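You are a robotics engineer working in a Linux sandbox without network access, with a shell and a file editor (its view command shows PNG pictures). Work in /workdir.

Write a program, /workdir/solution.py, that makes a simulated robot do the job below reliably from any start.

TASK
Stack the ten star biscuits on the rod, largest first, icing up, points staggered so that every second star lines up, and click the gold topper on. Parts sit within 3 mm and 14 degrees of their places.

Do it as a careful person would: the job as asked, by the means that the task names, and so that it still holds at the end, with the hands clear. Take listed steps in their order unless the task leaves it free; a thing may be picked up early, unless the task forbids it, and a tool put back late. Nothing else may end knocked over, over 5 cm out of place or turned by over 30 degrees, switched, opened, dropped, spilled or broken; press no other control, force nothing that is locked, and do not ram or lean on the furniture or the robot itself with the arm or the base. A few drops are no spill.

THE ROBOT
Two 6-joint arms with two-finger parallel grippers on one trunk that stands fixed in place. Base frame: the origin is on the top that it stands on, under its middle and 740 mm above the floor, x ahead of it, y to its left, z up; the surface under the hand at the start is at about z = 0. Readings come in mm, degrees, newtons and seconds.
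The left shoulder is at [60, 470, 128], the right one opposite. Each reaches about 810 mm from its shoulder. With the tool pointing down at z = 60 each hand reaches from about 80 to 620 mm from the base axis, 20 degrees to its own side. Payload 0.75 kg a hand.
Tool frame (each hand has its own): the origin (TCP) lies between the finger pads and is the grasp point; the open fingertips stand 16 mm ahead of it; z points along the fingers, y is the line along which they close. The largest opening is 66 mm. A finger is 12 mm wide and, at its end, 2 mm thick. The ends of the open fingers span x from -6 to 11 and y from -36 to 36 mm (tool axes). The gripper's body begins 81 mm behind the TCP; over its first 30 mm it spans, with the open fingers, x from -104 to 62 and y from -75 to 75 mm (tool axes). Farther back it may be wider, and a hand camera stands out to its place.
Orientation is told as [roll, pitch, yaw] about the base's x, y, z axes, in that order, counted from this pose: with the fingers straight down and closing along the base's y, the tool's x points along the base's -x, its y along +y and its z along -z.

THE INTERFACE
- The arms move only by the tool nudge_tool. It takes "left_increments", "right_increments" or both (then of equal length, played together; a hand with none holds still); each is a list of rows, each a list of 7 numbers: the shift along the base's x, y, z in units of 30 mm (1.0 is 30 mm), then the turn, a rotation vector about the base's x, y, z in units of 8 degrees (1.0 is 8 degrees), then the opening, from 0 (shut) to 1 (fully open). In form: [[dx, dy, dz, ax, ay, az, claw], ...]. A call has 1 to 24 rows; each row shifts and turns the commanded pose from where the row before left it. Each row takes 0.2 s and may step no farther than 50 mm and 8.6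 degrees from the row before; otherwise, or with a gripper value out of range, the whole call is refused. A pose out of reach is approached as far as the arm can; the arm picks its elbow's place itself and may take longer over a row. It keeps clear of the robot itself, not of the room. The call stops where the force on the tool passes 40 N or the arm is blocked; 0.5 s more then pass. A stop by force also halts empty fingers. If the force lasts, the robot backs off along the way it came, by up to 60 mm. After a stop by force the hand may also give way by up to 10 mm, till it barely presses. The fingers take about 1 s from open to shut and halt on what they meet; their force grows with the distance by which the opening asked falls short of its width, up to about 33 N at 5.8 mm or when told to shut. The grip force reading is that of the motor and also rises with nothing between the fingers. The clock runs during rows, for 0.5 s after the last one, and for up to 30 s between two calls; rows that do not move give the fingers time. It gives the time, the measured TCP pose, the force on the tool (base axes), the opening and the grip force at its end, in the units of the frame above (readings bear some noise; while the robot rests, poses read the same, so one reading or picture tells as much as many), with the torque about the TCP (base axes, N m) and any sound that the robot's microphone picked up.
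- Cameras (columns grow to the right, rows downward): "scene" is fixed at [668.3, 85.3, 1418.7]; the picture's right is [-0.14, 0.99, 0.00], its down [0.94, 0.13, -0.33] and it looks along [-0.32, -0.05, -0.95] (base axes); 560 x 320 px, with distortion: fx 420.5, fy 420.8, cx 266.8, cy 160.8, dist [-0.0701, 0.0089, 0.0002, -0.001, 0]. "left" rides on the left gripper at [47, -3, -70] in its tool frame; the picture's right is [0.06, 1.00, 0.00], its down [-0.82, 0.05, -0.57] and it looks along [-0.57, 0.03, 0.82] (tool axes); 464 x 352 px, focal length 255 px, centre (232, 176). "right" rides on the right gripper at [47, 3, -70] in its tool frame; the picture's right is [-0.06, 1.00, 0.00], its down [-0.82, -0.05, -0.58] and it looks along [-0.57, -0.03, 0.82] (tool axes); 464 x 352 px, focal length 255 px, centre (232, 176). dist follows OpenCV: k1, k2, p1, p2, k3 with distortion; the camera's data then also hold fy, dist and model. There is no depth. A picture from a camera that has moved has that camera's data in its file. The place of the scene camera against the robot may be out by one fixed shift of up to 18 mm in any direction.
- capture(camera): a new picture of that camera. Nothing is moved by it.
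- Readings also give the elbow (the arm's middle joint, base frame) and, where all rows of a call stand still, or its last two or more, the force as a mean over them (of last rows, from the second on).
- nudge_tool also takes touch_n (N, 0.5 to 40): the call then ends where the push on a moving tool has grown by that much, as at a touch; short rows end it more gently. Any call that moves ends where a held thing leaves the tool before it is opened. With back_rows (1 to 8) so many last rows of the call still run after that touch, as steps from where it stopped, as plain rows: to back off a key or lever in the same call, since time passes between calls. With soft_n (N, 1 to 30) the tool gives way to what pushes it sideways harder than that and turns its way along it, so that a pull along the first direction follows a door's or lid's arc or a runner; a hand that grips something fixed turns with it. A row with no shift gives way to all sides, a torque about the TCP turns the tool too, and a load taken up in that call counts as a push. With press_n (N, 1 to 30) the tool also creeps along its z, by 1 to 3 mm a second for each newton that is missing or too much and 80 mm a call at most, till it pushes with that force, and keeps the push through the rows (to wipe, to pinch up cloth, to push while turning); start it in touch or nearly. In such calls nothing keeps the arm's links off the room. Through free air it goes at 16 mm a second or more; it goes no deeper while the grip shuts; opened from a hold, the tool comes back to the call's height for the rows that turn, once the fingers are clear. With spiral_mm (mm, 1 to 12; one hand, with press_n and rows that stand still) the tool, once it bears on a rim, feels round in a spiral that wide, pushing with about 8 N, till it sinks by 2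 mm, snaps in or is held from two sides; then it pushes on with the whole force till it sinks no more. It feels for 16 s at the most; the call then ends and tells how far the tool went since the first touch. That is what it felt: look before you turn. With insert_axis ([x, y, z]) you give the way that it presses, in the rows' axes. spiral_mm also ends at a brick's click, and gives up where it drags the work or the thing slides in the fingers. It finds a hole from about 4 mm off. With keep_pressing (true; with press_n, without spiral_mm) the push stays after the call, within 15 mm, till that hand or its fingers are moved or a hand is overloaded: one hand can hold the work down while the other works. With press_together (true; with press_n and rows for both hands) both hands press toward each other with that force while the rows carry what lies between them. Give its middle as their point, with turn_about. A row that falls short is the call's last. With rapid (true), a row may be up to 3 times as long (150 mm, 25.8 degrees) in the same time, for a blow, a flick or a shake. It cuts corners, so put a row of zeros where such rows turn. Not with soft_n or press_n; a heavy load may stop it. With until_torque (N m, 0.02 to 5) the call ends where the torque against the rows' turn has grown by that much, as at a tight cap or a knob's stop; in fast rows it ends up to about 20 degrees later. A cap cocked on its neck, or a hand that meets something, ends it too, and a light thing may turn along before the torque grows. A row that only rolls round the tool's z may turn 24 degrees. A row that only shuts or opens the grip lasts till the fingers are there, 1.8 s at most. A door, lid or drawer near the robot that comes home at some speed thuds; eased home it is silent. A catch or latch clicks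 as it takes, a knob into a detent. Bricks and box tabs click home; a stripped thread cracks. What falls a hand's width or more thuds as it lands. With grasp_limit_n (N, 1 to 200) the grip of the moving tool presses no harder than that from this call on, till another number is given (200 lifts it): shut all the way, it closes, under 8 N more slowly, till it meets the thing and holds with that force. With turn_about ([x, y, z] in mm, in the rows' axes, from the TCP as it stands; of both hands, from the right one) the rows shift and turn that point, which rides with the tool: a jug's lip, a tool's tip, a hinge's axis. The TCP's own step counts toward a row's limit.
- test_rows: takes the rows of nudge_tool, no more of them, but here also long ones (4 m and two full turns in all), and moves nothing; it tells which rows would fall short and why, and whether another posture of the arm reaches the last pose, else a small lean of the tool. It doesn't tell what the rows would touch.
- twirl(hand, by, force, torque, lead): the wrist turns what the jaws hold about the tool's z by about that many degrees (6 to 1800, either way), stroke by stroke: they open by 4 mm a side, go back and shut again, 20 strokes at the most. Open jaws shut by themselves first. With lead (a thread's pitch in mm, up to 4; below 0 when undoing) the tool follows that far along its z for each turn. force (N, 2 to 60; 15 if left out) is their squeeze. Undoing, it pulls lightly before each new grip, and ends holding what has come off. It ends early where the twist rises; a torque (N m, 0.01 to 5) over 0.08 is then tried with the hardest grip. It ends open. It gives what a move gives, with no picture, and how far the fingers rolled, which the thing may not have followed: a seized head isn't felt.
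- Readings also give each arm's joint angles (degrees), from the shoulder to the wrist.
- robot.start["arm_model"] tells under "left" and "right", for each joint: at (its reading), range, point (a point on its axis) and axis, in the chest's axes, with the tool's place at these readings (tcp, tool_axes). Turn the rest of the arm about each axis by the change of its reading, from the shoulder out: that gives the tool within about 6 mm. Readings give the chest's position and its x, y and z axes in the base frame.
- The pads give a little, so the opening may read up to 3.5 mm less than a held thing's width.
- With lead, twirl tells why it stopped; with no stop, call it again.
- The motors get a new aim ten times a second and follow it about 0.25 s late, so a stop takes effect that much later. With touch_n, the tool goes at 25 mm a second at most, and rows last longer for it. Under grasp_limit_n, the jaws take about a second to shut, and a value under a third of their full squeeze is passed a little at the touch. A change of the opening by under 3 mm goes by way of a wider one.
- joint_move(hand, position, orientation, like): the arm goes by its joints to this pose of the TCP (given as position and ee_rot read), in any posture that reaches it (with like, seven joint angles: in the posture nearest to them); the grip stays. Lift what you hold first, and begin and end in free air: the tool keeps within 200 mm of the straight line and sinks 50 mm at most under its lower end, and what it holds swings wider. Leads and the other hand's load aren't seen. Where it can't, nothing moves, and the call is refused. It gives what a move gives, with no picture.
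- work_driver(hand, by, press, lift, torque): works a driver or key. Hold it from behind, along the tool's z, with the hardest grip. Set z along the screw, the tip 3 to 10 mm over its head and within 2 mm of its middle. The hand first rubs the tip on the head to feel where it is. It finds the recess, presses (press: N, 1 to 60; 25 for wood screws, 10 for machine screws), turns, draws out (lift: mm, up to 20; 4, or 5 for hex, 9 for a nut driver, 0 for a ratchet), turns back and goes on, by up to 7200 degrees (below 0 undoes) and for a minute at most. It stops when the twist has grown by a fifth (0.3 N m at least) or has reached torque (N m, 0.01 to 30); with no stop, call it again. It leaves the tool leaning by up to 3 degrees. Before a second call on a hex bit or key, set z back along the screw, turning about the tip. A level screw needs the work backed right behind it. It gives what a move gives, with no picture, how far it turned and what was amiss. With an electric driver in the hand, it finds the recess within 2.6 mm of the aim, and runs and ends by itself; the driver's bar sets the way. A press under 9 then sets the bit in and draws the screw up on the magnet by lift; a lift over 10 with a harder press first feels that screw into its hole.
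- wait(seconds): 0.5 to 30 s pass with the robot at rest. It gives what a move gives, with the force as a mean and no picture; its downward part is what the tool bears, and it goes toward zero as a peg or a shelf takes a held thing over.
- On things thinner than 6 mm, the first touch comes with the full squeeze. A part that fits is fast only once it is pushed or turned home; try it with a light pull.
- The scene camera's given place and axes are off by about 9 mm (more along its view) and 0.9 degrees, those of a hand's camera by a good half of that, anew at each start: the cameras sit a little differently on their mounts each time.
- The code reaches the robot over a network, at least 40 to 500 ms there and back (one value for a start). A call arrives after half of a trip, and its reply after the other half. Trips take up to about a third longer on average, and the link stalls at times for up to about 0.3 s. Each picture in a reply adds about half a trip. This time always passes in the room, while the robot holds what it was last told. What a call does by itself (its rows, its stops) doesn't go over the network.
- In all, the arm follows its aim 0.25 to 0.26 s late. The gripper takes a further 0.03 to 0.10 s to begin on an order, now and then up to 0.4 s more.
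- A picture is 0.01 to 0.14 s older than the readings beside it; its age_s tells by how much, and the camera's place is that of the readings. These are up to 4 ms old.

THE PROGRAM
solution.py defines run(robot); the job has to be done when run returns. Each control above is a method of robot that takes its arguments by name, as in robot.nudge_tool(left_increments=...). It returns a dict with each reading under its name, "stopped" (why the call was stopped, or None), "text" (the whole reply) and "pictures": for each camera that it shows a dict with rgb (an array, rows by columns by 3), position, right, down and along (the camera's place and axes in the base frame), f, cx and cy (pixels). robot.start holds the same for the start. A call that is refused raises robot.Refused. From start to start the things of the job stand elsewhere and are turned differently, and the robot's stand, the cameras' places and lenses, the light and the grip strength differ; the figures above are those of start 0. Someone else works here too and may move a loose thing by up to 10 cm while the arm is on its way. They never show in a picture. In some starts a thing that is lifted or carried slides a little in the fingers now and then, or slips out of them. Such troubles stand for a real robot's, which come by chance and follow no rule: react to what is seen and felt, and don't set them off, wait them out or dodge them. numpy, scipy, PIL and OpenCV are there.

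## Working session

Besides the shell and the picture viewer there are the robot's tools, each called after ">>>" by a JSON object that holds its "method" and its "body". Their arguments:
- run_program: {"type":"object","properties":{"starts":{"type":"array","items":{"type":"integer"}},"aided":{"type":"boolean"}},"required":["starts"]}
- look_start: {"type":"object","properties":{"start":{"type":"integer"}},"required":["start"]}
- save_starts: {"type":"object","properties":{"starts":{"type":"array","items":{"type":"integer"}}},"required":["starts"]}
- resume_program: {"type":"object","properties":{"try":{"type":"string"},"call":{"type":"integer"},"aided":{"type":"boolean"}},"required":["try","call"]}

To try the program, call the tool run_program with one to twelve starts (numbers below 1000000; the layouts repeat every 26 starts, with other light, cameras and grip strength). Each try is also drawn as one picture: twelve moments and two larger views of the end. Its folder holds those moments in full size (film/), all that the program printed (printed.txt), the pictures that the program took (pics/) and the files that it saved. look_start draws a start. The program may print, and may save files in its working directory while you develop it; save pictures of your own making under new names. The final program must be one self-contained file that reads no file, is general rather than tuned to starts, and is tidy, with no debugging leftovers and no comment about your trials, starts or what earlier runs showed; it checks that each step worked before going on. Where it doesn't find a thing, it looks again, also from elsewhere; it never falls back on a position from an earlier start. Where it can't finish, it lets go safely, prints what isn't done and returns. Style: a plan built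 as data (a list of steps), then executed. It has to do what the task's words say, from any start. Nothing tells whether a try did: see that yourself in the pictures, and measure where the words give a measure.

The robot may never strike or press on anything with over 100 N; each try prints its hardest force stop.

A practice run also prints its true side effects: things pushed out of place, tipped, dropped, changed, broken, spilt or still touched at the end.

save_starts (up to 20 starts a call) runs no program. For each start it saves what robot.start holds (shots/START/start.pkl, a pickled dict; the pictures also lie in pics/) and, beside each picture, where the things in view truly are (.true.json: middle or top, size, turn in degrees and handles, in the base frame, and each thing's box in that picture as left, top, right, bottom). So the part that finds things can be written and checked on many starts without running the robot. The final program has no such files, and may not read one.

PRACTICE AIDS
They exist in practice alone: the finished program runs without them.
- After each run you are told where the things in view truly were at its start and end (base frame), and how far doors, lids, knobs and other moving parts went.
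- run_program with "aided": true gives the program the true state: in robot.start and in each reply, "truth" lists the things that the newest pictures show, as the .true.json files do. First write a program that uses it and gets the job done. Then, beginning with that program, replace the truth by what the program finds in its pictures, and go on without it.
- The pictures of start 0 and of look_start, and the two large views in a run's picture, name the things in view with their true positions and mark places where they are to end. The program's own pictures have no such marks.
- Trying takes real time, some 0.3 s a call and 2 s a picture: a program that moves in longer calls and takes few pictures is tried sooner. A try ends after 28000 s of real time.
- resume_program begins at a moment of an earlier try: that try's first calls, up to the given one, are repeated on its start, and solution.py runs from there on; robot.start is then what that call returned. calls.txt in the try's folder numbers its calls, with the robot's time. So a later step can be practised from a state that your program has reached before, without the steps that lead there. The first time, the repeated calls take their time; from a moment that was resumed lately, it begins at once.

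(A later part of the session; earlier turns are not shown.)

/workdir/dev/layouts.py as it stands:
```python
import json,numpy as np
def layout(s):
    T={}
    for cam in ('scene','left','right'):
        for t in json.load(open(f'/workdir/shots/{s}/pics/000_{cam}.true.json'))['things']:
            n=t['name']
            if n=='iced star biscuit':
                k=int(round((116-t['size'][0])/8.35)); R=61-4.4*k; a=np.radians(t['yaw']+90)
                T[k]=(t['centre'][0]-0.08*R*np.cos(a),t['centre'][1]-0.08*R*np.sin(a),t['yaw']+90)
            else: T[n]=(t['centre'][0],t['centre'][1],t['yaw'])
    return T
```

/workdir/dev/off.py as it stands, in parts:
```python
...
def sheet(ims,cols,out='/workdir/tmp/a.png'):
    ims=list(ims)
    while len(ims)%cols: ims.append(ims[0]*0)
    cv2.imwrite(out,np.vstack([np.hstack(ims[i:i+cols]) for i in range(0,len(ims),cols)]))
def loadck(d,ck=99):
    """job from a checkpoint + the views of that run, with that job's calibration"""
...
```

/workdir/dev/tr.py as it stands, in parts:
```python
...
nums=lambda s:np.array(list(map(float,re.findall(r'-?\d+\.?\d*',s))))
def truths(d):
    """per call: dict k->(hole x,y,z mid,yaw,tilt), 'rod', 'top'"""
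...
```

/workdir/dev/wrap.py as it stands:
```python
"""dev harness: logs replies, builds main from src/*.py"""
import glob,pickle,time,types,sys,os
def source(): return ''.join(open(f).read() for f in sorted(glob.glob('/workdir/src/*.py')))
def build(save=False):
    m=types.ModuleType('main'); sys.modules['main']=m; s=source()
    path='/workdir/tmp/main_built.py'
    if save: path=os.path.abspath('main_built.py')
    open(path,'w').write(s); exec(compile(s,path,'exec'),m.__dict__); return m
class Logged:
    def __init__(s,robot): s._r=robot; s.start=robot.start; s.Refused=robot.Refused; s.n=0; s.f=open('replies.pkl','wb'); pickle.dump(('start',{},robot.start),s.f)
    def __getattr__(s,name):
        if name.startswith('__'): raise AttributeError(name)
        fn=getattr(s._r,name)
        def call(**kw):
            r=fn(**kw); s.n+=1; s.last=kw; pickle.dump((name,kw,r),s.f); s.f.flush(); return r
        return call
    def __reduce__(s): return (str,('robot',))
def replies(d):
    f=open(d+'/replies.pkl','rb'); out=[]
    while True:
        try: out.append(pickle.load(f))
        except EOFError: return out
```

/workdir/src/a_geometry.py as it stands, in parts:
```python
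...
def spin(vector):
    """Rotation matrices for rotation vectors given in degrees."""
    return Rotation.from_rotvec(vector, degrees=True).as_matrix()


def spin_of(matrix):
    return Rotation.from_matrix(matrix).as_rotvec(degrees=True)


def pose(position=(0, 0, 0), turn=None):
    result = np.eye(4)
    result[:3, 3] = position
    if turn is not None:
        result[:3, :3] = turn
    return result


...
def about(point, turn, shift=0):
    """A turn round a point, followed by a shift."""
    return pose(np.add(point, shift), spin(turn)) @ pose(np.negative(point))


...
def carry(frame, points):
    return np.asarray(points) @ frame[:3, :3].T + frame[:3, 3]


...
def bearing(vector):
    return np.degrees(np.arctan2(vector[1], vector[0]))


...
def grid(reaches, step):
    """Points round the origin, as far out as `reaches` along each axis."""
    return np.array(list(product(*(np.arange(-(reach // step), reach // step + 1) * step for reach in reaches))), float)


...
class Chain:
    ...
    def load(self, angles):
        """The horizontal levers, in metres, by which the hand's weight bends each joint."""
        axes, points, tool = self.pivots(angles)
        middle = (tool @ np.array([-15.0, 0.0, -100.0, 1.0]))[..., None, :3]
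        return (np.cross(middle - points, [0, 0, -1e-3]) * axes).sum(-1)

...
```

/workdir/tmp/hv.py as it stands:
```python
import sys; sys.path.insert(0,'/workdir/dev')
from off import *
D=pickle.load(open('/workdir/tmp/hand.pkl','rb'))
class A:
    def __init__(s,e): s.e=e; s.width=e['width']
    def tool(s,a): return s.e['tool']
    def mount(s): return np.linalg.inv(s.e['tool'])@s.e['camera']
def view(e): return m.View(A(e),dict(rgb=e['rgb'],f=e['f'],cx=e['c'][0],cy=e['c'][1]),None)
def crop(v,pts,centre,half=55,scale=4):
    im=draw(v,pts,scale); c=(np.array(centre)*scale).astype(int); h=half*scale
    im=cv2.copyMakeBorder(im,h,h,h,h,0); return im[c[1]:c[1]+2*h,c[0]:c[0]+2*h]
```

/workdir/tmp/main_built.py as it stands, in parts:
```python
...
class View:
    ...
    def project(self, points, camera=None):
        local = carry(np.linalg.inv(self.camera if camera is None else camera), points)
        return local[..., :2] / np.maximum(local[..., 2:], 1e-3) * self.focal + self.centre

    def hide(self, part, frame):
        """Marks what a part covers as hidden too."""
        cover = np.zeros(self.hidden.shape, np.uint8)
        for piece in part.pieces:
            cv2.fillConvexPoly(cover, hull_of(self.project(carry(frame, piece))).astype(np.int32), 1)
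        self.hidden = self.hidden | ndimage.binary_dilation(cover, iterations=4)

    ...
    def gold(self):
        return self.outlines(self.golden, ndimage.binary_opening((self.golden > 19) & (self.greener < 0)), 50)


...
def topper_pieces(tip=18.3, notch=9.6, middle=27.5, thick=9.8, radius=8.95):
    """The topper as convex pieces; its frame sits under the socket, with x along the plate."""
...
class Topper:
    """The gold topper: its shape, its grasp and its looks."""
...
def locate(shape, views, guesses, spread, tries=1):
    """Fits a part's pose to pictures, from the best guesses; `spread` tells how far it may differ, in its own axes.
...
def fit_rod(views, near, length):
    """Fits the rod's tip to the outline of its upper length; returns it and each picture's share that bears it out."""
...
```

```bash
cd /workdir; cat tmp/u5.py tmp/u6.py | head -60; echo ------; cat tmp/u10.py; echo -----; python3 dev/tr.py 043 | grep -E "^0| T " | cut -c1-230
```

```text
from hv import *
def prep(e):
    v=view(e); s=m.Star(e['k']); F,sh=m.locate(s,[v],[e['F']],s.play)
    o=np.vstack([a for a,_ in v.icing()]); inv=np.linalg.inv(v.camera); err,sure=s.errors(v,o,inv@F)
    o=o[(np.abs(err)<1.2)&sure]; return v,s,F,o[::1+len(o)//250],inv,sh
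E=[e for e in D if e['k']!='top']; P=[prep(e) for e in E]
keep=[i for i,p in enumerate(P) if p[5]>0.8 and np.linalg.norm(p[2][:3,3]-E[i]['true'])<5]; E=[E[i] for i in keep]; P=[P[i] for i in keep]
def setp(p,s):
    m.FLANK=np.radians(24.5+p[2]+p[7]*s.k); m.ICING_HOLE=5.55+p[3]; m.ICING_THICK=.35+p[5]; s.notch=m.ICING_NOTCH[s.k]+p[0]+p[1]*s.k
    return 0.1-p[4]-p[6]*(s.k%2)
def ri(p,x,i,truth=True):
    v,s,F,o,inv,_=P[i]; b=setp(p,s); G=m.nudged(F,x)
    return np.r_[(s.errors(v,o,inv@G)[0]+b)/0.4,(G[:3,3]+[0,0,0]-E[i]['true']-[0,0,p[8]])/0.5*truth]
def fit(free):
    free=np.array(free,bool); p=np.zeros(9); X=np.zeros((len(E),6))
    for it in range(5):
        S=np.eye(free.sum())*1e-3; g=np.zeros(free.sum()); st=[]
        for i in range(len(E)):
            r=ri(p,X[i],i); w=1/(1+(r/2)**2); w[-3:]=3
            A=np.array([ri(p+d*1e-4,X[i],i)-r for d in np.eye(9)[free]]).T/1e-4; B=np.array([ri(p,X[i]+d*1e-4,i)-r for d in np.eye(6)]).T/1e-4
            Bi=np.linalg.inv(B.T@(B*w[:,None])); AB=A.T@(B*w[:,None])
            S+=A.T@(A*w[:,None])-AB@Bi@AB.T; g+=A.T@(w*r)-AB@Bi@(B.T@(w*r)); st.append((Bi,AB,B.T@(w*r)))
        d=-np.linalg.solve(S,g); p[free]+=d
        for i,(Bi,AB,b) in enumerate(st): X[i]-=Bi@(b+AB.T@d)
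    out=[];rms=[]
    for i,e in enumerate(E):
        x=m.solve(lambda x:(ri(p,x,i,False),[]),X[i],(1.,),4); G=m.nudged(P[i][2],x); rms.append(np.sqrt(np.mean(np.minimum(ri(p,x,i,False)**2,4)))*.4)
        out.append(np.r_[e['k'],m.spin([0,0,-m.bearing(G[:3,0])])@(G[:3,3]-e['true'])])
    out=np.array(out); print('p',p.round(3).tolist(),'rms %.3f'%np.mean(rms)); print('  along by k',np.array([out[out[:,0]==k,1].mean() for k in range(10)]),'z',np.array([out[out[:,0]==k,3].mean() for k in range(10)]).round(1),'sd',out[:,1:].std(0),flush=True)
fit([1,1,0,0,0,0,0,0,1]); fit([1,1,1,1,1,1,0,0,1]); fit([1,1,1,1,1,1,1,1,1]); fit([1,1,1,1,0,1,0,0,1])
from hv import *
ims=[]
for e in [e for e in D if e['k']=='top'][:12]:
    v=view(e); s=m.Topper(); F=e['F']
    o=np.vstack([a for a,_ in v.gold()])
    G=m.pose(e['true'],F[:3,:3])
    im=crop(v,[s.expected(v,np.linalg.inv(v.camera)@F),o[::3]],v.project(m.carry(F,[0,0,22])),62,3)
    cv2.putText(im,'%s %d tilt %s'%(e['d'][4:],e['n'],e['T'][4]),(5,18),0,.55,(0,0,255),2); ims.append(im)
    print(e['d'],e['n'],m.spin([0,0,-m.bearing(F[:3,0])])@(F[:3,3]-e['true']),'tilt',e['T'][4],'est',m.tilt_of(F).round(1),e['width'])
sheet(ims,4)
------
from hv import *
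D=pickle.load(open('top.pkl','rb'))
ims=[]
for d in ('043_start0','043_start10','043_start6'):
  E=[e for e in D if e['d']==d]
  for e in E[:5]:
    v=view(e); s=m.Topper(); F=e['F']
    im=crop(v,[s.expected(v,np.linalg.inv(v.camera)@F),np.vstack([a for a,_ in v.gold()])[::3]],v.project(m.carry(F,[0,0,22])),65,2)
    cv2.putText(im,'%s %d'%(e['d'][4:],e['n']),(5,18),0,.55,(0,0,255),2); ims.append(im)
sheet(ims,5)
-----
043_start0
  467 T L ok (-0.5 1.1 15.0 p0|-1.7 1.5 15) (-1.6 -0.1 -4.5 p1|0.0 0.0 -5)
043_start10
  438 T R NO (-2.3 1.5 15.8 p-13|-1.0 1.7 14) (0.1 0.4 0.6 p-13|2.2 0.1 -2) (-0.2 -0.3 -0.1 p-13|2.2 0.1 -2)
  447 T R NO (1.6 -1.2 14.5 p-13|3.2 -1.6 13) (1.2 -0.2 1.3 p-13|3.6 -0.2 -1)
  456 T R ok (-2.1 -1.8 18.0 p-13|-0.4 -1.4 16) (-1.5 -0.1 -3.6 p-13|0.9 0.5 -6)
043_start21
  561 T L NO (-3.4 -0.4 13.1 p2|-3.6 -0.3 12) (0.6 0.2 -1.4 p2|0.9 -0.5 -2) (0.5 -0.1 -1.7 p3|0.9 -0.5 -2) (0.3 0.4 -1.8 p3|0.9 -0.5 -3)
  571 T L NO (2.3 0.1 15.4 p3|0.5 0.9 16) (-2.5 0.8 0.2 p3|-1.7 1.0 0) (-1.9 0.4 -0.5 p4|-0.9 0.5 -1)
  582 T L NO (0.0 -0.1 11.9 p-2|-3.1 0.6 13) (-2.2 0.3 0.2 p-2|-3.1 0.6 -1) (-1.5 0.1 -0.5 p-2|-1.7 1.0 -1)
  593 T L ok (-4.8 1.1 12.8 p-1|-2.6 1.5 9) (-2.7 0.1 -3.3 p-1|1.9 1.2 -8) (-2.6 0.1 -3.7 p-1|1.9 1.2 -8)
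043_start3
043_start4
  625 T R NO (-0.0 1.6 15.6 p-12|1.0 0.3 14) (2.9 0.5 1.4 p-12|4.1 0.1 0)
  632 T R ok (1.9 0.1 16.9 p-13|2.2 -0.5 16) (-1.2 0.3 -3.6 p-13|0.3 -1.0 -5)
043_start5
  641 T R ok (-1.5 0.6 15.9 p-12|-1.2 0.7 15) (-0.1 -0.3 -1.0 p-12|1.0 0.3 -2) (-0.4 -0.1 -1.4 p-12|1.0 0.3 -3) (-0.6 -0.1 -8.6 p-12|1.0 0.3 -10)
043_start6
  594 T L NO (-3.8 0.3 12.0 p-12|-2.7 -0.7 12) (1.1 -0.4 -0.8 p-12|3.1 -0.6 -1) (1.1 -0.5 -1.2 p-12|3.1 -0.6 -1) (-0.2 -0.6 -0.2 p-11|3.1 -0.6 -2)
  605 T L ok (-0.5 0.8 14.3 p-11|2.2 -0.1 13) (-0.7 0.1 -0.1 p-11|3.1 -0.6 -2) (-2.1 -0.3 -6.4 p-12|2.6 -1.5 -9)
  625 T L NO (-3.0 1.4 11.4 p-11|2.2 -0.1 4) (0.2 0.0 4.9 p-11|4.8 -1.7 -2)
  633 T L NO (-0.2 -0.4 16.1 p-11|4.0 -1.1 9) (0.4 0.0 6.3 p-11|5.3 -0.7 -2)
  641 T L NO (-1.9 -0.0 15.9 p-11|4.0 -1.1 8) (-3.2 0.2 0.4 p-11|4.0 -1.1 -9) (-3.4 0.3 -0.6 p-10|4.0 -1.1 -10)
  648 T L NO (2.2 0.7 12.7 p-10|7.6 -0.9 4) (2.1 -0.4 7.6 p-10|7.6 -0.9 -1)
  664 T L NO (-2.3 2.1 12.3 p-10|3.6 0.3 4) (-0.6 0.7 -2.4 p-5|4.0 -1.1 -9) (-1.2 0.6 -0.6 p-10|4.0 -1.1 -10)
  680 T L NO (-2.6 -1.0 12.9 p-10|2.0 -2.4 5) (0.1 -0.8 6.3 p-10|4.8 -1.8 -2)
  688 T L NO (3.1 2.7 17.1 p-10|7.3 2.7 9) (1.7 1.1 7.8 p-9|6.8 2.0 -1)
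  708 T L NO (-1.8 0.3 15.8 p-9|2.7 0.7 7) (-2.8 -0.4 0.5 p-9|3.1 -0.6 -9) (-3.1 -0.3 -0.6 p-9|2.2 -0.1 -10)
  721 T L NO (4.1 -3.5 11.9 p-9|8.3 -3.7 4) (4.7 -0.0 7.8 p-9|10.3 -0.1 -1)
  741 T L NO (1.2 -1.3 12.1 p-9|4.8 -1.6 3) (-0.7 -0.5 -0.3 p-9|3.6 0.2 -9) (-0.9 -0.5 -0.5 p-9|3.6 0.2 -10)
  761 T L NO (-1.4 -0.8 14.0 p-8|3.1 -0.6 6) (-1.8 -0.3 -0.7 p-8|2.2 -0.1 -10) (-1.9 -0.1 -1.0 p-8|2.2 -0.1 -10)
  771 T L NO (2.8 2.0 12.8 p-8|6.8 1.8 5) (1.6 -1.8 7.7 p-8|6.2 -1.2 -1)
  786 T L NO (-1.6 -0.0 10.7 p-8|4.0 -1.1 6) (-0.6 -0.1 2.4 p-8|3.6 0.2 -2)
  793 T L NO (0.9 0.4 11.7 p-8|5.0 0.6 7) (0.6 0.1 3.6 p-8|4.5 -0.3 -1)
  799 T L NO (1.6 0.1 14.1 p-8|5.8 0.1 9) (2.6 -0.5 4.2 p-8|7.6 -0.9 -1)
  806 T L NO (-4.3 -0.0 16.2 p-7|-0.5 -0.9 11) (-1.7 -0.0 2.2 p-7|3.1 -0.7 -3)
  814 T L NO (1.9 0.7 16.8 p-7|5.8 0.1 12) (-0.2 0.6 3.3 p-7|4.1 1.1 -2)
  823 T L NO (-0.4 2.5 16.8 p-7|3.7 2.5 12) (2.7 1.7 4.3 p-7|6.8 1.8 0)
  831 T L NO (-1.4 -1.0 17.3 p-7|2.6 -1.5 13) (0.1 -1.4 3.6 p-7|4.3 -2.5 -1)
  837 T L ok (-4.3 0.2 15.9 p-7|-0.5 -0.9 12) (-3.1 0.1 -3.9 p-7|1.7 -1.0 -9)
  856 T L NO (-2.2 0.3 10.3 p-7|2.2 -0.1 5) (0.3 -0.2 4.0 p-7|4.8 -1.6 -1)
  863 T L NO (3.9 -0.1 14.0 p-12|6.2 -1.3 11) (-1.2 -0.0 2.5 p-6|4.0 -1.1 -2)
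  873 T L ok (0.3 -0.2 15.4 p-5|4.0 -1.2 12) (-2.9 -0.3 -3.4 p-6|1.7 -1.0 -8) (-3.0 -0.2 -5.1 p-6|1.7 -1.0 -10)
  897 T L NO (-2.4 0.1 11.1 p-3|0.4 -1.4 10) (1.0 0.3 1.7 p-4|4.0 -1.1 0)
  906 T L ok (-0.5 -0.0 15.6 p-3|1.2 -1.9 14) (-1.5 -0.0 -2.6 p-3|1.2 -1.9 -5) (-1.4 -0.1 -4.4 p-3|1.2 -1.9 -6)
  928 T L NO (-1.9 -0.7 13.9 p-2|-0.1 -2.2 13) (0.6 -0.5 -0.8 p-2|2.1 -2.4 -2) (0.8 -0.6 -0.8 p-2|2.1 -2.4 -2)
  935 T L ok (-0.2 1.2 13.8 p-1|0.0 0.0 14) (-0.9 -0.1 -3.8 p-2|1.2 -1.9 -5)
043_start8
  514 T R ok (-2.5 1.1 13.2 p-12|-1.9 1.2 12) (0.3 0.2 -1.5 p-12|1.4 -0.4 -2) (0.1 0.3 -1.7 p-12|1.4 -0.4 -2) (-0.6 0.5 -8.7 p-12|1.4 -0.4 -10)
```

```bash
cd /workdir/tmp; cat u8.py u9.py | cut -c1-260; python3 -c "
import pickle
D=pickle.load(open('top.pkl','rb')); print(len(D),D[0].keys())
import collections; print(collections.Counter(e['d'] for e in D))"
```

```text
import sys; sys.path.insert(0,'/workdir/dev')
from off import *
job,views=loadck('043_start21'); ns=[n for n in views if 266<=n<=273]; print(ns); ims=[draw(views[n],[],1) for n in ns[-2:]]
job,views=loadck('043_start10'); v=views[382]; s=job.stars[8]; F=job.room.stack[s]
ims.append(draw(v,[s.expected(v,np.linalg.inv(v.camera)@F),np.vstack([a for a,_ in v.icing()])[::4]],1))
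sheet(ims,3)
# collect all topper pictures of aided runs before any probe (upright), with truth
import sys; sys.path.insert(0,'/workdir/dev')
from off import *
from tr import nums,truths
import re,glob
out=[]
for d in sorted(glob.glob('/workdir/runs/043*')):
    job,views=loadck(d.split('/')[-1]); T=truths(d); L=[]; probed=False
    for l in open(d+'/log.txt'):
        if l[0]!='[': continue
        n=int(l[1:l.index(']')])
        if '  rod ' in l: tip=nums(l[l.index('rod ['):].split(']')[0]); rod=next((T[i]['rod'] for i in range(n,-1,-1) if 'rod' in T[i]))
        if 'locate the topper' in l and n>60 and n in views and 'top' in T[n] and (not L or L[-1]['n']!=n):
            g=re.findall(r'\[([^\]]*)\]',l); f=nums(g[1]); v=views[n]; F=m.pose(f[:3],m.spin([f[3],f[4],0])@m.spin([0,0,f[5]]))
            L.append(dict(d=d[14:],n=n,k='top',side=v.arm.side,rgb=v.rgb.astype(np.uint8),f=v.focal,c=v.centre,camera=v.camera,tool=v.tool,F=F,T=T[n]['top'],width=v.width,tip=tip,rod=rod))
    out+=L[:22]
    del views
pickle.dump(out,open('/workdir/tmp/top.pkl','wb')); print(len(out))
92 dict_keys(['d', 'n', 'k', 'side', 'rgb', 'f', 'c', 'camera', 'tool', 'F', 'T', 'width', 'tip', 'rod'])
Counter({'043_start6': 22, '043_start21': 19, '043_start10': 13, '043_start4': 10, '043_start5': 10, '043_start8': 10, '043_start0': 8})
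```

```bash
cd /workdir/tmp; cat > v1.py <<'E'
from hv import *
D=pickle.load(open('top.pkl','rb'))
rad=float(sys.argv[1]); sp=eval(sys.argv[2])
s=m.Topper(); s.pieces=m.topper_pieces(radius=rad); s.corners=np.vstack(s.pieces)
for d in sorted({e['d'] for e in D}):
    E=[e for e in D if e['d']==d]; tab=[e for e in E if e['width']>20][:2]; E=[e for e in E if e['width']<15]
    tip=E[-1]['tip']; rod=E[-1]['rod']
    held=np.linalg.inv(E[0]['tool'])@E[0]['F']; o=[]
    for i,e in enumerate(E):
        v=view(e); last=v.tool@held
        if i==0:
            F,sh=m.locate(s,[v],[last@m.pose(x) for x in m.grid((3,0,3),1.5)],[3,3,3,.3,.3,.3]); held=np.linalg.inv(v.tool)@F; lean=np.degrees(np.arctan2(held[0,2],-held[2,2]))
        else: F,sh=m.locate(s,[v],[last@m.about(s.pivot,[0,p,0]) for p in range(-12,13,3)],sp)
        true=tip+e['T'][:3]-rod[:3]-[0,0,76]; B=m.spin([0,0,-m.bearing(F[:3,0])])
        dev=m.spin_of(B@F[:3,:3])
        er=B@(m.carry(F,s.pivot)-true)
        if i: o.append('(%.1f %.1f %.1f p%.0f/%g %.2f)'%(*er,dev[1],e['T'][4],sh))
    print(d[4:],'lean %.0f'%lean,*o[:14])
E
python3 v1.py 9.03 "[0.5,0.5,0.5,.3,5,.3]"; echo; python3 v1.py 9.03 "[0.15,0.3,0.15,.3,5,.3]"
```

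```text
start0 lean -25 (1.4 0.2 -1.0 p1/1 0.94) (1.2 0.9 -0.6 p2/1 0.93) (1.1 -0.2 -0.5 p-2/0 0.91) (0.5 0.1 -0.3 p4/1 0.90)
start10 lean -12 (-1.7 -0.0 1.5 p2/2 1.00) (-0.2 -0.3 0.3 p0/1 0.98) (-0.1 -0.2 0.9 p2/1 0.98) (-0.3 0.2 1.7 p4/2 0.98) (-0.5 -0.5 0.9 p4/3 1.00) (-0.0 0.4 0.6 p3/2 0.96) (-0.3 0.0 1.4 p4/3 1.00) (-0.1 -0.1 1.0 p3/1 0.93) (-0.0 -0.3 1.5 p5/4 0.93)
start21 lean -25 (1.9 0.4 -1.2 p4/2 0.80) (2.1 0.0 -1.1 p-3/1 0.88) (2.0 -0.3 -0.0 p3/1 0.83) (2.3 0.5 -0.8 p4/1 0.80) (1.7 0.4 -0.7 p4/1 0.81) (2.3 0.6 0.4 p7/3 0.77) (1.5 -0.5 -0.8 p-2/1 0.86) (1.6 -0.0 -0.4 p6/2 0.73) (1.5 -0.1 -0.5 p5/2 0.85) (1.9 0.0 -1.5 p-4/2 0.83) (2.5 0.0 0.1 p4/2 0.83) (1.9 -0.4 -0.6 p4/2 0.78) (2.9 0.2 -0.2 p8/5 0.82) (1.1 -0.2 0.3 p9/7 0.80)
start4 lean -12 (1.0 0.3 0.5 p2/2 0.97) (-0.5 0.0 1.1 p1/1 0.98) (-0.3 1.1 0.8 p0/0 0.98) (0.6 0.2 0.3 p3/3 1.00) (0.6 0.5 -0.1 p0/0 1.00) (0.3 1.1 0.5 p3/3 1.00)
start5 lean -11 (0.6 -0.2 -0.3 p3/1 0.92) (0.5 -0.5 -0.6 p1/0 0.89) (1.0 -0.1 0.1 p2/0 0.97) (0.9 -0.6 0.2 p4/2 0.89) (0.6 -0.6 0.8 p4/2 0.89) (0.7 -0.5 0.6 p5/3 0.81)
start6 lean -12 (1.1 0.4 1.9 p3/1 0.80) (0.1 0.5 2.0 p2/0 0.79) (2.5 1.3 1.5 p8/1 0.76) (0.9 0.5 2.9 p8/2 0.81) (0.5 0.5 2.4 p7/2 0.74) (1.5 0.4 2.0 p11/5 0.82) (2.2 0.7 0.8 p11/5 0.73) (1.5 0.8 1.6 p12/7 0.76) (0.5 1.2 2.5 p12/8 0.74) (0.2 0.8 1.8 p14/10 0.67) (1.2 1.5 1.3 p11/8 0.71) (1.5 0.7 1.3 p12/8 0.76) (1.3 1.1 1.0 p12/7 0.67) (0.8 1.2 2.2 p11/8 0.76)
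start8 lean -12 (1.1 -0.3 -0.3 p1/2 1.00) (0.9 -0.5 -0.1 p3/1 1.00) (0.9 -0.3 0.3 p3/1 1.00) (0.8 0.1 -0.2 p4/2 1.00) (0.5 0.2 -0.5 p4/2 1.00) (-0.1 0.2 0.7 p4/4 0.98)

start0 lean -25 (1.1 0.2 -0.7 p0/1 0.94) (0.8 0.9 -0.3 p1/1 0.93) (1.4 -0.2 -0.3 p-0/0 0.91) (0.7 0.1 -0.5 p4/1 0.90)
start10 lean -12 (-1.2 -0.0 1.0 p2/2 1.00) (0.3 -0.3 -0.1 p1/1 1.00) (0.0 -0.3 0.5 p2/1 1.00) (-0.1 0.1 1.3 p3/2 0.91) (-0.2 -0.6 0.5 p4/3 0.96) (0.0 0.3 0.2 p2/2 0.98) (-0.2 -0.0 0.9 p4/3 0.98) (-0.3 -0.2 0.7 p2/1 0.96) (0.4 -0.4 0.9 p5/4 0.98)
start21 lean -25 (1.0 0.3 -0.5 p2/2 0.88) (1.9 0.1 -0.5 p-2/1 0.86) (1.3 -0.2 0.5 p2/1 0.81) (1.6 0.6 -0.3 p3/1 0.80) (1.4 0.4 -0.4 p3/1 0.84) (2.1 0.7 0.3 p6/3 0.77) (1.5 -0.4 -0.5 p-1/1 0.86) (1.2 -0.0 -0.2 p5/2 0.78) (1.4 -0.0 -0.5 p5/2 0.84) (2.3 0.1 -1.0 p-2/2 0.83) (2.1 0.1 0.3 p3/2 0.83) (1.4 -0.3 -0.5 p3/2 0.79) (2.6 0.3 0.1 p7/5 0.82) (1.2 -0.2 0.2 p9/7 0.77)
start4 lean -12 (1.7 0.3 -0.4 p2/2 0.98) (-0.0 0.0 0.5 p1/1 0.95) (0.4 1.1 -0.1 p1/0 0.90) (1.0 0.2 -0.3 p4/3 0.95) (1.2 0.5 -0.8 p1/0 0.93) (1.1 1.1 -0.5 p5/3 0.97)
start5 lean -11 (0.6 -0.2 -0.4 p3/1 0.92) (0.5 -0.5 -0.6 p1/0 0.89) (1.1 -0.1 0.0 p2/0 0.97) (1.3 -0.5 -0.2 p5/2 0.87) (0.9 -0.6 0.4 p5/2 0.89) (1.3 -0.4 0.1 p6/3 0.84)
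start6 lean -12 (0.5 0.4 1.6 p1/1 0.80) (0.0 0.5 1.1 p0/0 0.77) (0.8 1.2 1.3 p3/1 0.67) (0.1 0.5 1.5 p3/2 0.61) (-0.0 0.5 1.2 p4/2 0.73) (0.7 0.3 1.6 p7/5 0.72) (1.2 0.7 0.9 p7/5 0.73) (1.6 0.8 1.3 p12/7 0.76) (1.0 1.2 1.8 p13/8 0.70) (0.5 0.8 1.3 p14/10 0.62) (1.0 1.5 1.5 p11/8 0.71) (1.3 0.7 1.4 p12/8 0.72) (1.1 1.1 1.2 p11/7 0.67) (1.2 1.2 1.4 p12/8 0.75)
start8 lean -12 (1.0 -0.3 -0.4 p0/2 1.00) (0.8 -0.5 -0.2 p3/1 1.00) (0.9 -0.3 0.0 p3/1 1.00) (1.0 0.2 -0.6 p4/2 1.00) (0.8 0.2 -1.0 p4/2 1.00) (0.5 0.2 -0.1 p5/4 1.00)
```

```bash
cd /workdir/tmp; cat > v2.py <<'E'
from hv import *
D=pickle.load(open('top.pkl','rb'))
ims=[]
for d in ('043_start0','043_start10','043_start6','043_start21'):
  E=[e for e in D if e['d']==d and e['width']<15]
  for e in E[1:4]:
    v=view(e); s=m.Topper(); F=e['F']
    im=crop(v,[np.vstack([a for a,_ in v.gold()])[::4]],v.project(m.carry(F,[0,0,22])),62,3)
    cv2.putText(im,'%s %d'%(e['d'][4:],e['n']),(5,18),0,.55,(0,0,255),2); ims.append(im)
sheet(ims,4)
E
python3 v2.py
```

```text
(no output)
```

View /workdir/tmp/a.png

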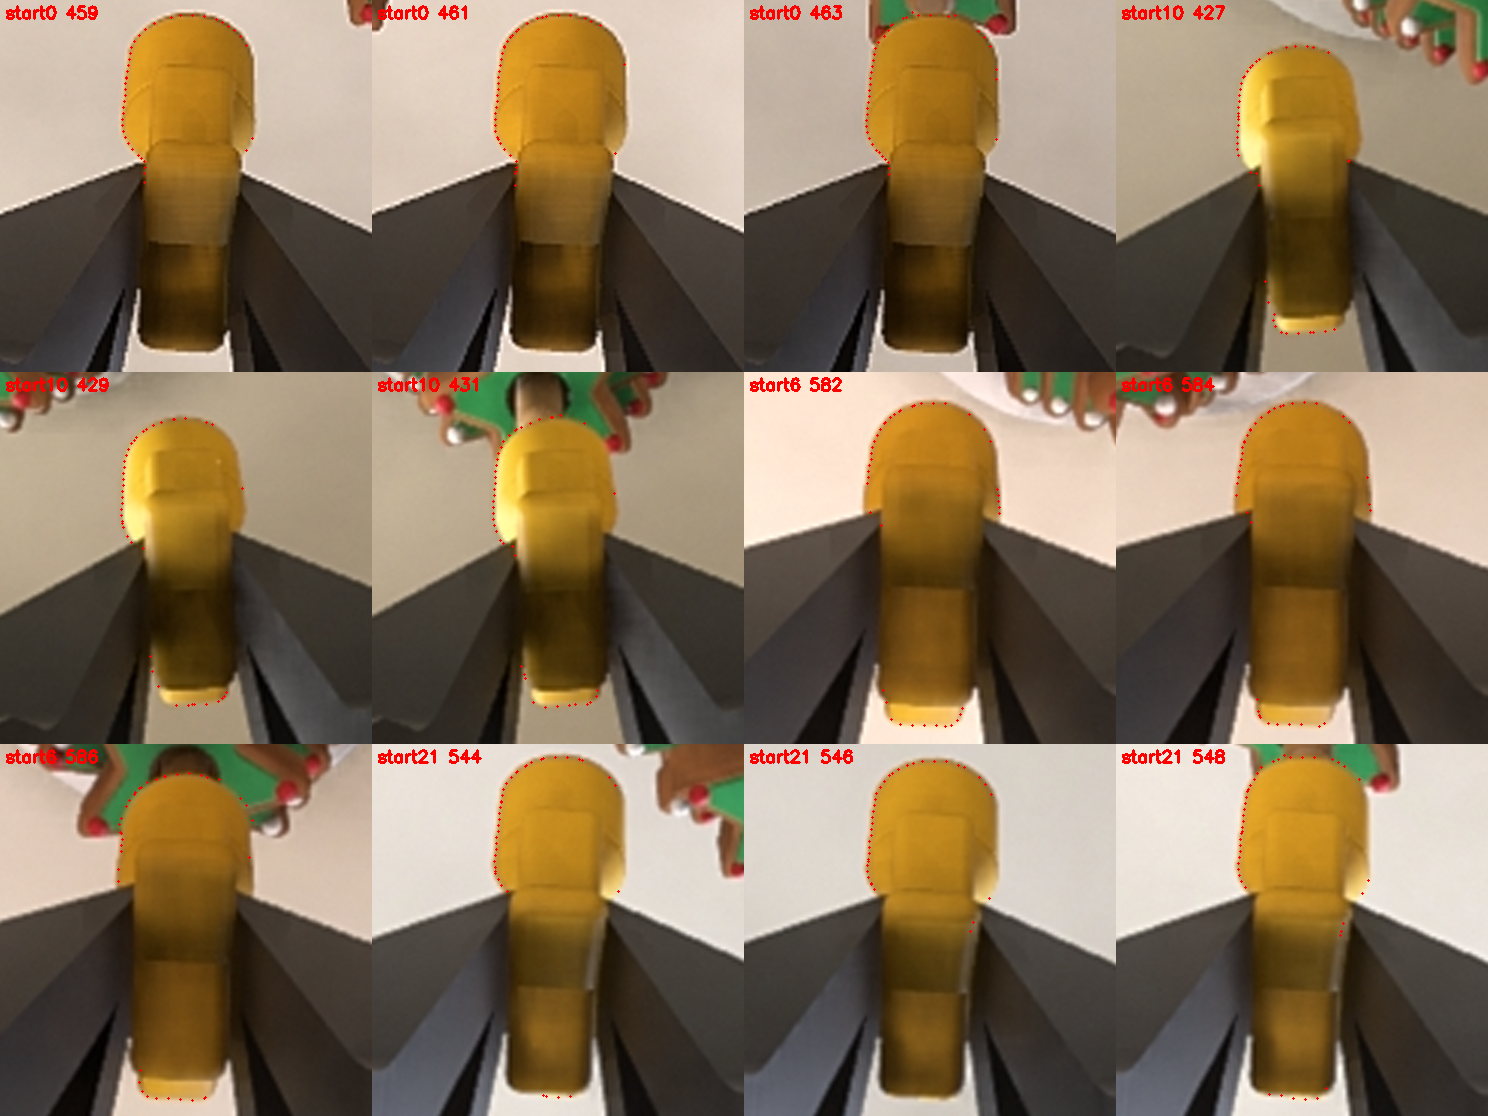

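```bash
cd /workdir/tmp; cat > v3.py <<'E'
import sys; sys.path.insert(0,'/workdir/dev')
from off import *
from tr import nums,truths
import re,glob
rows=[]
for d in sorted(glob.glob('/workdir/runs/043*')):
    job,views=loadck(d.split('/')[-1]); T=truths(d); o=[]; cnt=0
    for l in open(d+'/log.txt'):
        if l[0]!='[': continue
        n=int(l[1:l.index(']')])
        if '  rod ' in l: tip=nums(l[l.index('rod ['):].split(']')[0]); cnt=0
        if 'locate' in l: g=re.findall(r'\[([^\]]*)\]',l); last=(n,nums(g[1]))
        if ' centre ' in l: pre=last
        if 'PROBE' in l:
            cnt+=1
            if cnt>2: continue
            name=l.split('PROBE')[1].strip(); k=10 if 'topper' in name else int(name.split()[1])-1
            part=job.topper if k==10 else job.stars[k]; n,f=pre; v=views[n]; F=m.pose(f[:3],m.spin([f[3],f[4],0])@m.spin([0,0,f[5]]))
            v.hide(part,F); t2,sh=m.fit_rod([v],tip,min(110,m.ROD_TOP-part.seat-4)); B=m.spin([0,0,-f[5]]); s=B@(t2-tip)
            key='top' if k==10 else k; tl=np.nan
            if key in T[n]:
                rod=next((T[i]['rod'] for i in range(n,-1,-1) if 'rod' in T[i])); tl=(B@(T[n][key][:3]-rod[:3]))[1]-(B@(f[:3]-tip))[1]
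            rows.append((k,*s,sh[0],tl,'True' in l)); o.append('%d:%.1f/%.1f(%.1f)%s'%(k,s[1],-tl,sh[0],'' if 'True' in l else 'X'))
    print(d[18:],*o); del views
rows=np.array(rows,float); g=rows[(rows[:,4]>0.5)&np.isfinite(rows[:,5])&(np.abs(rows[:,2])<2.5)]
print(len(rows),len(g),'sd shift',g[:,1:4].std(0),'sd true err',g[:,5].std(),'after',(g[:,5]+g[:,2]).std())
E
python3 v3.py
```

```text
start0 0:0.1/0.5(0.6) 1:-0.1/0.1(0.9) 2:-0.4/-0.7(0.7) 3:0.0/0.2(0.8) 4:-0.1/0.2(0.5) 5:0.3/-0.1(0.7) 6:0.8/0.1(0.9) 7:0.4/-0.2(0.8) 8:-0.2/0.4(0.8) 9:0.2/-0.1(0.9)X 9:0.4/-0.7(0.7) 10:1.2/-0.4(0.9)
start10 0:0.2/0.4(0.7) 1:0.7/1.5(0.9) 2:0.1/-0.2(0.4) 3:1.1/1.5(0.7) 4:0.0/0.5(0.2) 5:0.7/1.3(0.9) 6:0.8/0.3(0.5) 7:-0.5/0.3(0.6) 8:0.1/-0.2(0.8) 9:-0.8/-0.4(0.7) 10:0.2/-0.3(0.1)X 10:15.2/0.4(0.8)X
start21 0:0.7/0.1(0.6)X 0:0.4/-0.6(0.6) 1:-0.2/-0.7(0.9) 2:0.4/-0.5(0.6) 3:0.1/-0.8(0.7)X 3:0.1/-1.2(0.4) 4:0.2/0.5(0.6) 5:0.4/0.1(0.5) 6:0.8/1.2(0.5) 7:0.7/0.1(0.6) 8:0.5/0.0(0.5) 8:0.7/0.3(0.5) 9:-0.0/-0.7(0.7) 10:-0.7/-0.2(0.8)X 10:-0.9/-0.8(0.8)X
start3 0:0.5/1.1(0.5)X 0:0.4/1.1(0.5)X 0:1.1/1.9(0.5)X 0:-0.5/-9.9(0.9)X 0:0.0/-8.7(0.8)X
start4 0:-0.5/-0.5(0.7)X 0:-0.7/-0.6(0.5) 0:0.1/-0.1(0.7)X 0:-0.1/0.4(0.7) 1:-0.5/-0.7(0.8) 2:0.2/1.2(0.7) 3:0.6/1.4(0.9)X 3:1.1/1.3(0.5)X 4:-0.1/-0.2(0.9) 5:0.7/0.5(0.6) 6:0.2/-0.5(0.8) 7:0.4/0.6(0.6) 8:0.1/-0.2(0.9) 9:0.7/0.3(1.0) 10:1.2/1.3(0.9)X 10:0.8/0.6(0.8)
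start5 0:-0.0/-0.5(0.5)X 0:0.4/0.2(0.5)X 0:-0.7/-0.5(0.3)X 0:0.0/0.0(0.5) 1:0.2/-0.3(0.7) 2:-0.2/0.5(0.8) 3:0.4/0.0(0.5) 4:-0.5/0.3(0.6) 5:0.5/1.0(0.6) 6:-0.2/0.4(0.8) 7:0.3/0.3(0.6) 8:0.1/-0.1(0.8) 9:0.9/4.8(1.0)X 9:0.2/7.1(1.0)X 9:0.1/0.2(0.7) 10:0.6/-0.1(0.9)
start6 0:0.1/0.6(0.7) 1:0.0/0.7(0.5)X 1:-0.2/-0.5(0.8) 1:-0.2/-0.9(0.8) 2:-0.1/-0.3(0.7) 3:-0.1/0.1(0.7)X 3:0.1/0.3(0.7) 4:0.1/0.4(0.9) 5:0.1/0.0(0.8) 6:-0.0/-0.6(0.4) 7:-0.3/-0.2(0.5) 8:-0.2/0.4(0.8) 9:0.3/0.3(0.7)X 9:0.2/-0.3(0.7) 10:17.0/1.0(0.6)X 10:16.1/0.9(0.7) 10:-5.6/1.5(0.5)X 10:-4.1/0.7(0.1)X 10:1.8/1.1(0.1)X 10:0.2/-0.2(0.2)X 10:4.3/0.5(0.0)X 10:-1.0/1.2(0.9)X 10:-0.0/1.4(0.0)X 10:0.3/1.9(0.6) 10:-0.4/1.5(0.1)X 10:0.2/1.2(0.6)
start8 0:0.2/-0.1(0.4)X 0:-0.0/-1.2(0.5) 1:-0.2/0.3(0.7) 2:-0.1/1.0(0.5) 3:-0.0/-0.5(0.6) 4:-0.3/0.2(0.7) 5:-0.1/-0.4(0.7) 6:0.8/0.5(0.6)X 6:0.4/-0.1(0.7) 7:-0.3/-0.5(0.7) 8:-0.2/0.4(0.9) 8:0.2/0.6(0.6) 9:0.2/-0.8(0.8) 10:-10.6/-0.1(0.7)
116 93 sd shift [5.44 0.46 1.58] sd true err 1.7488159842961417 after 1.6684948389176895
```

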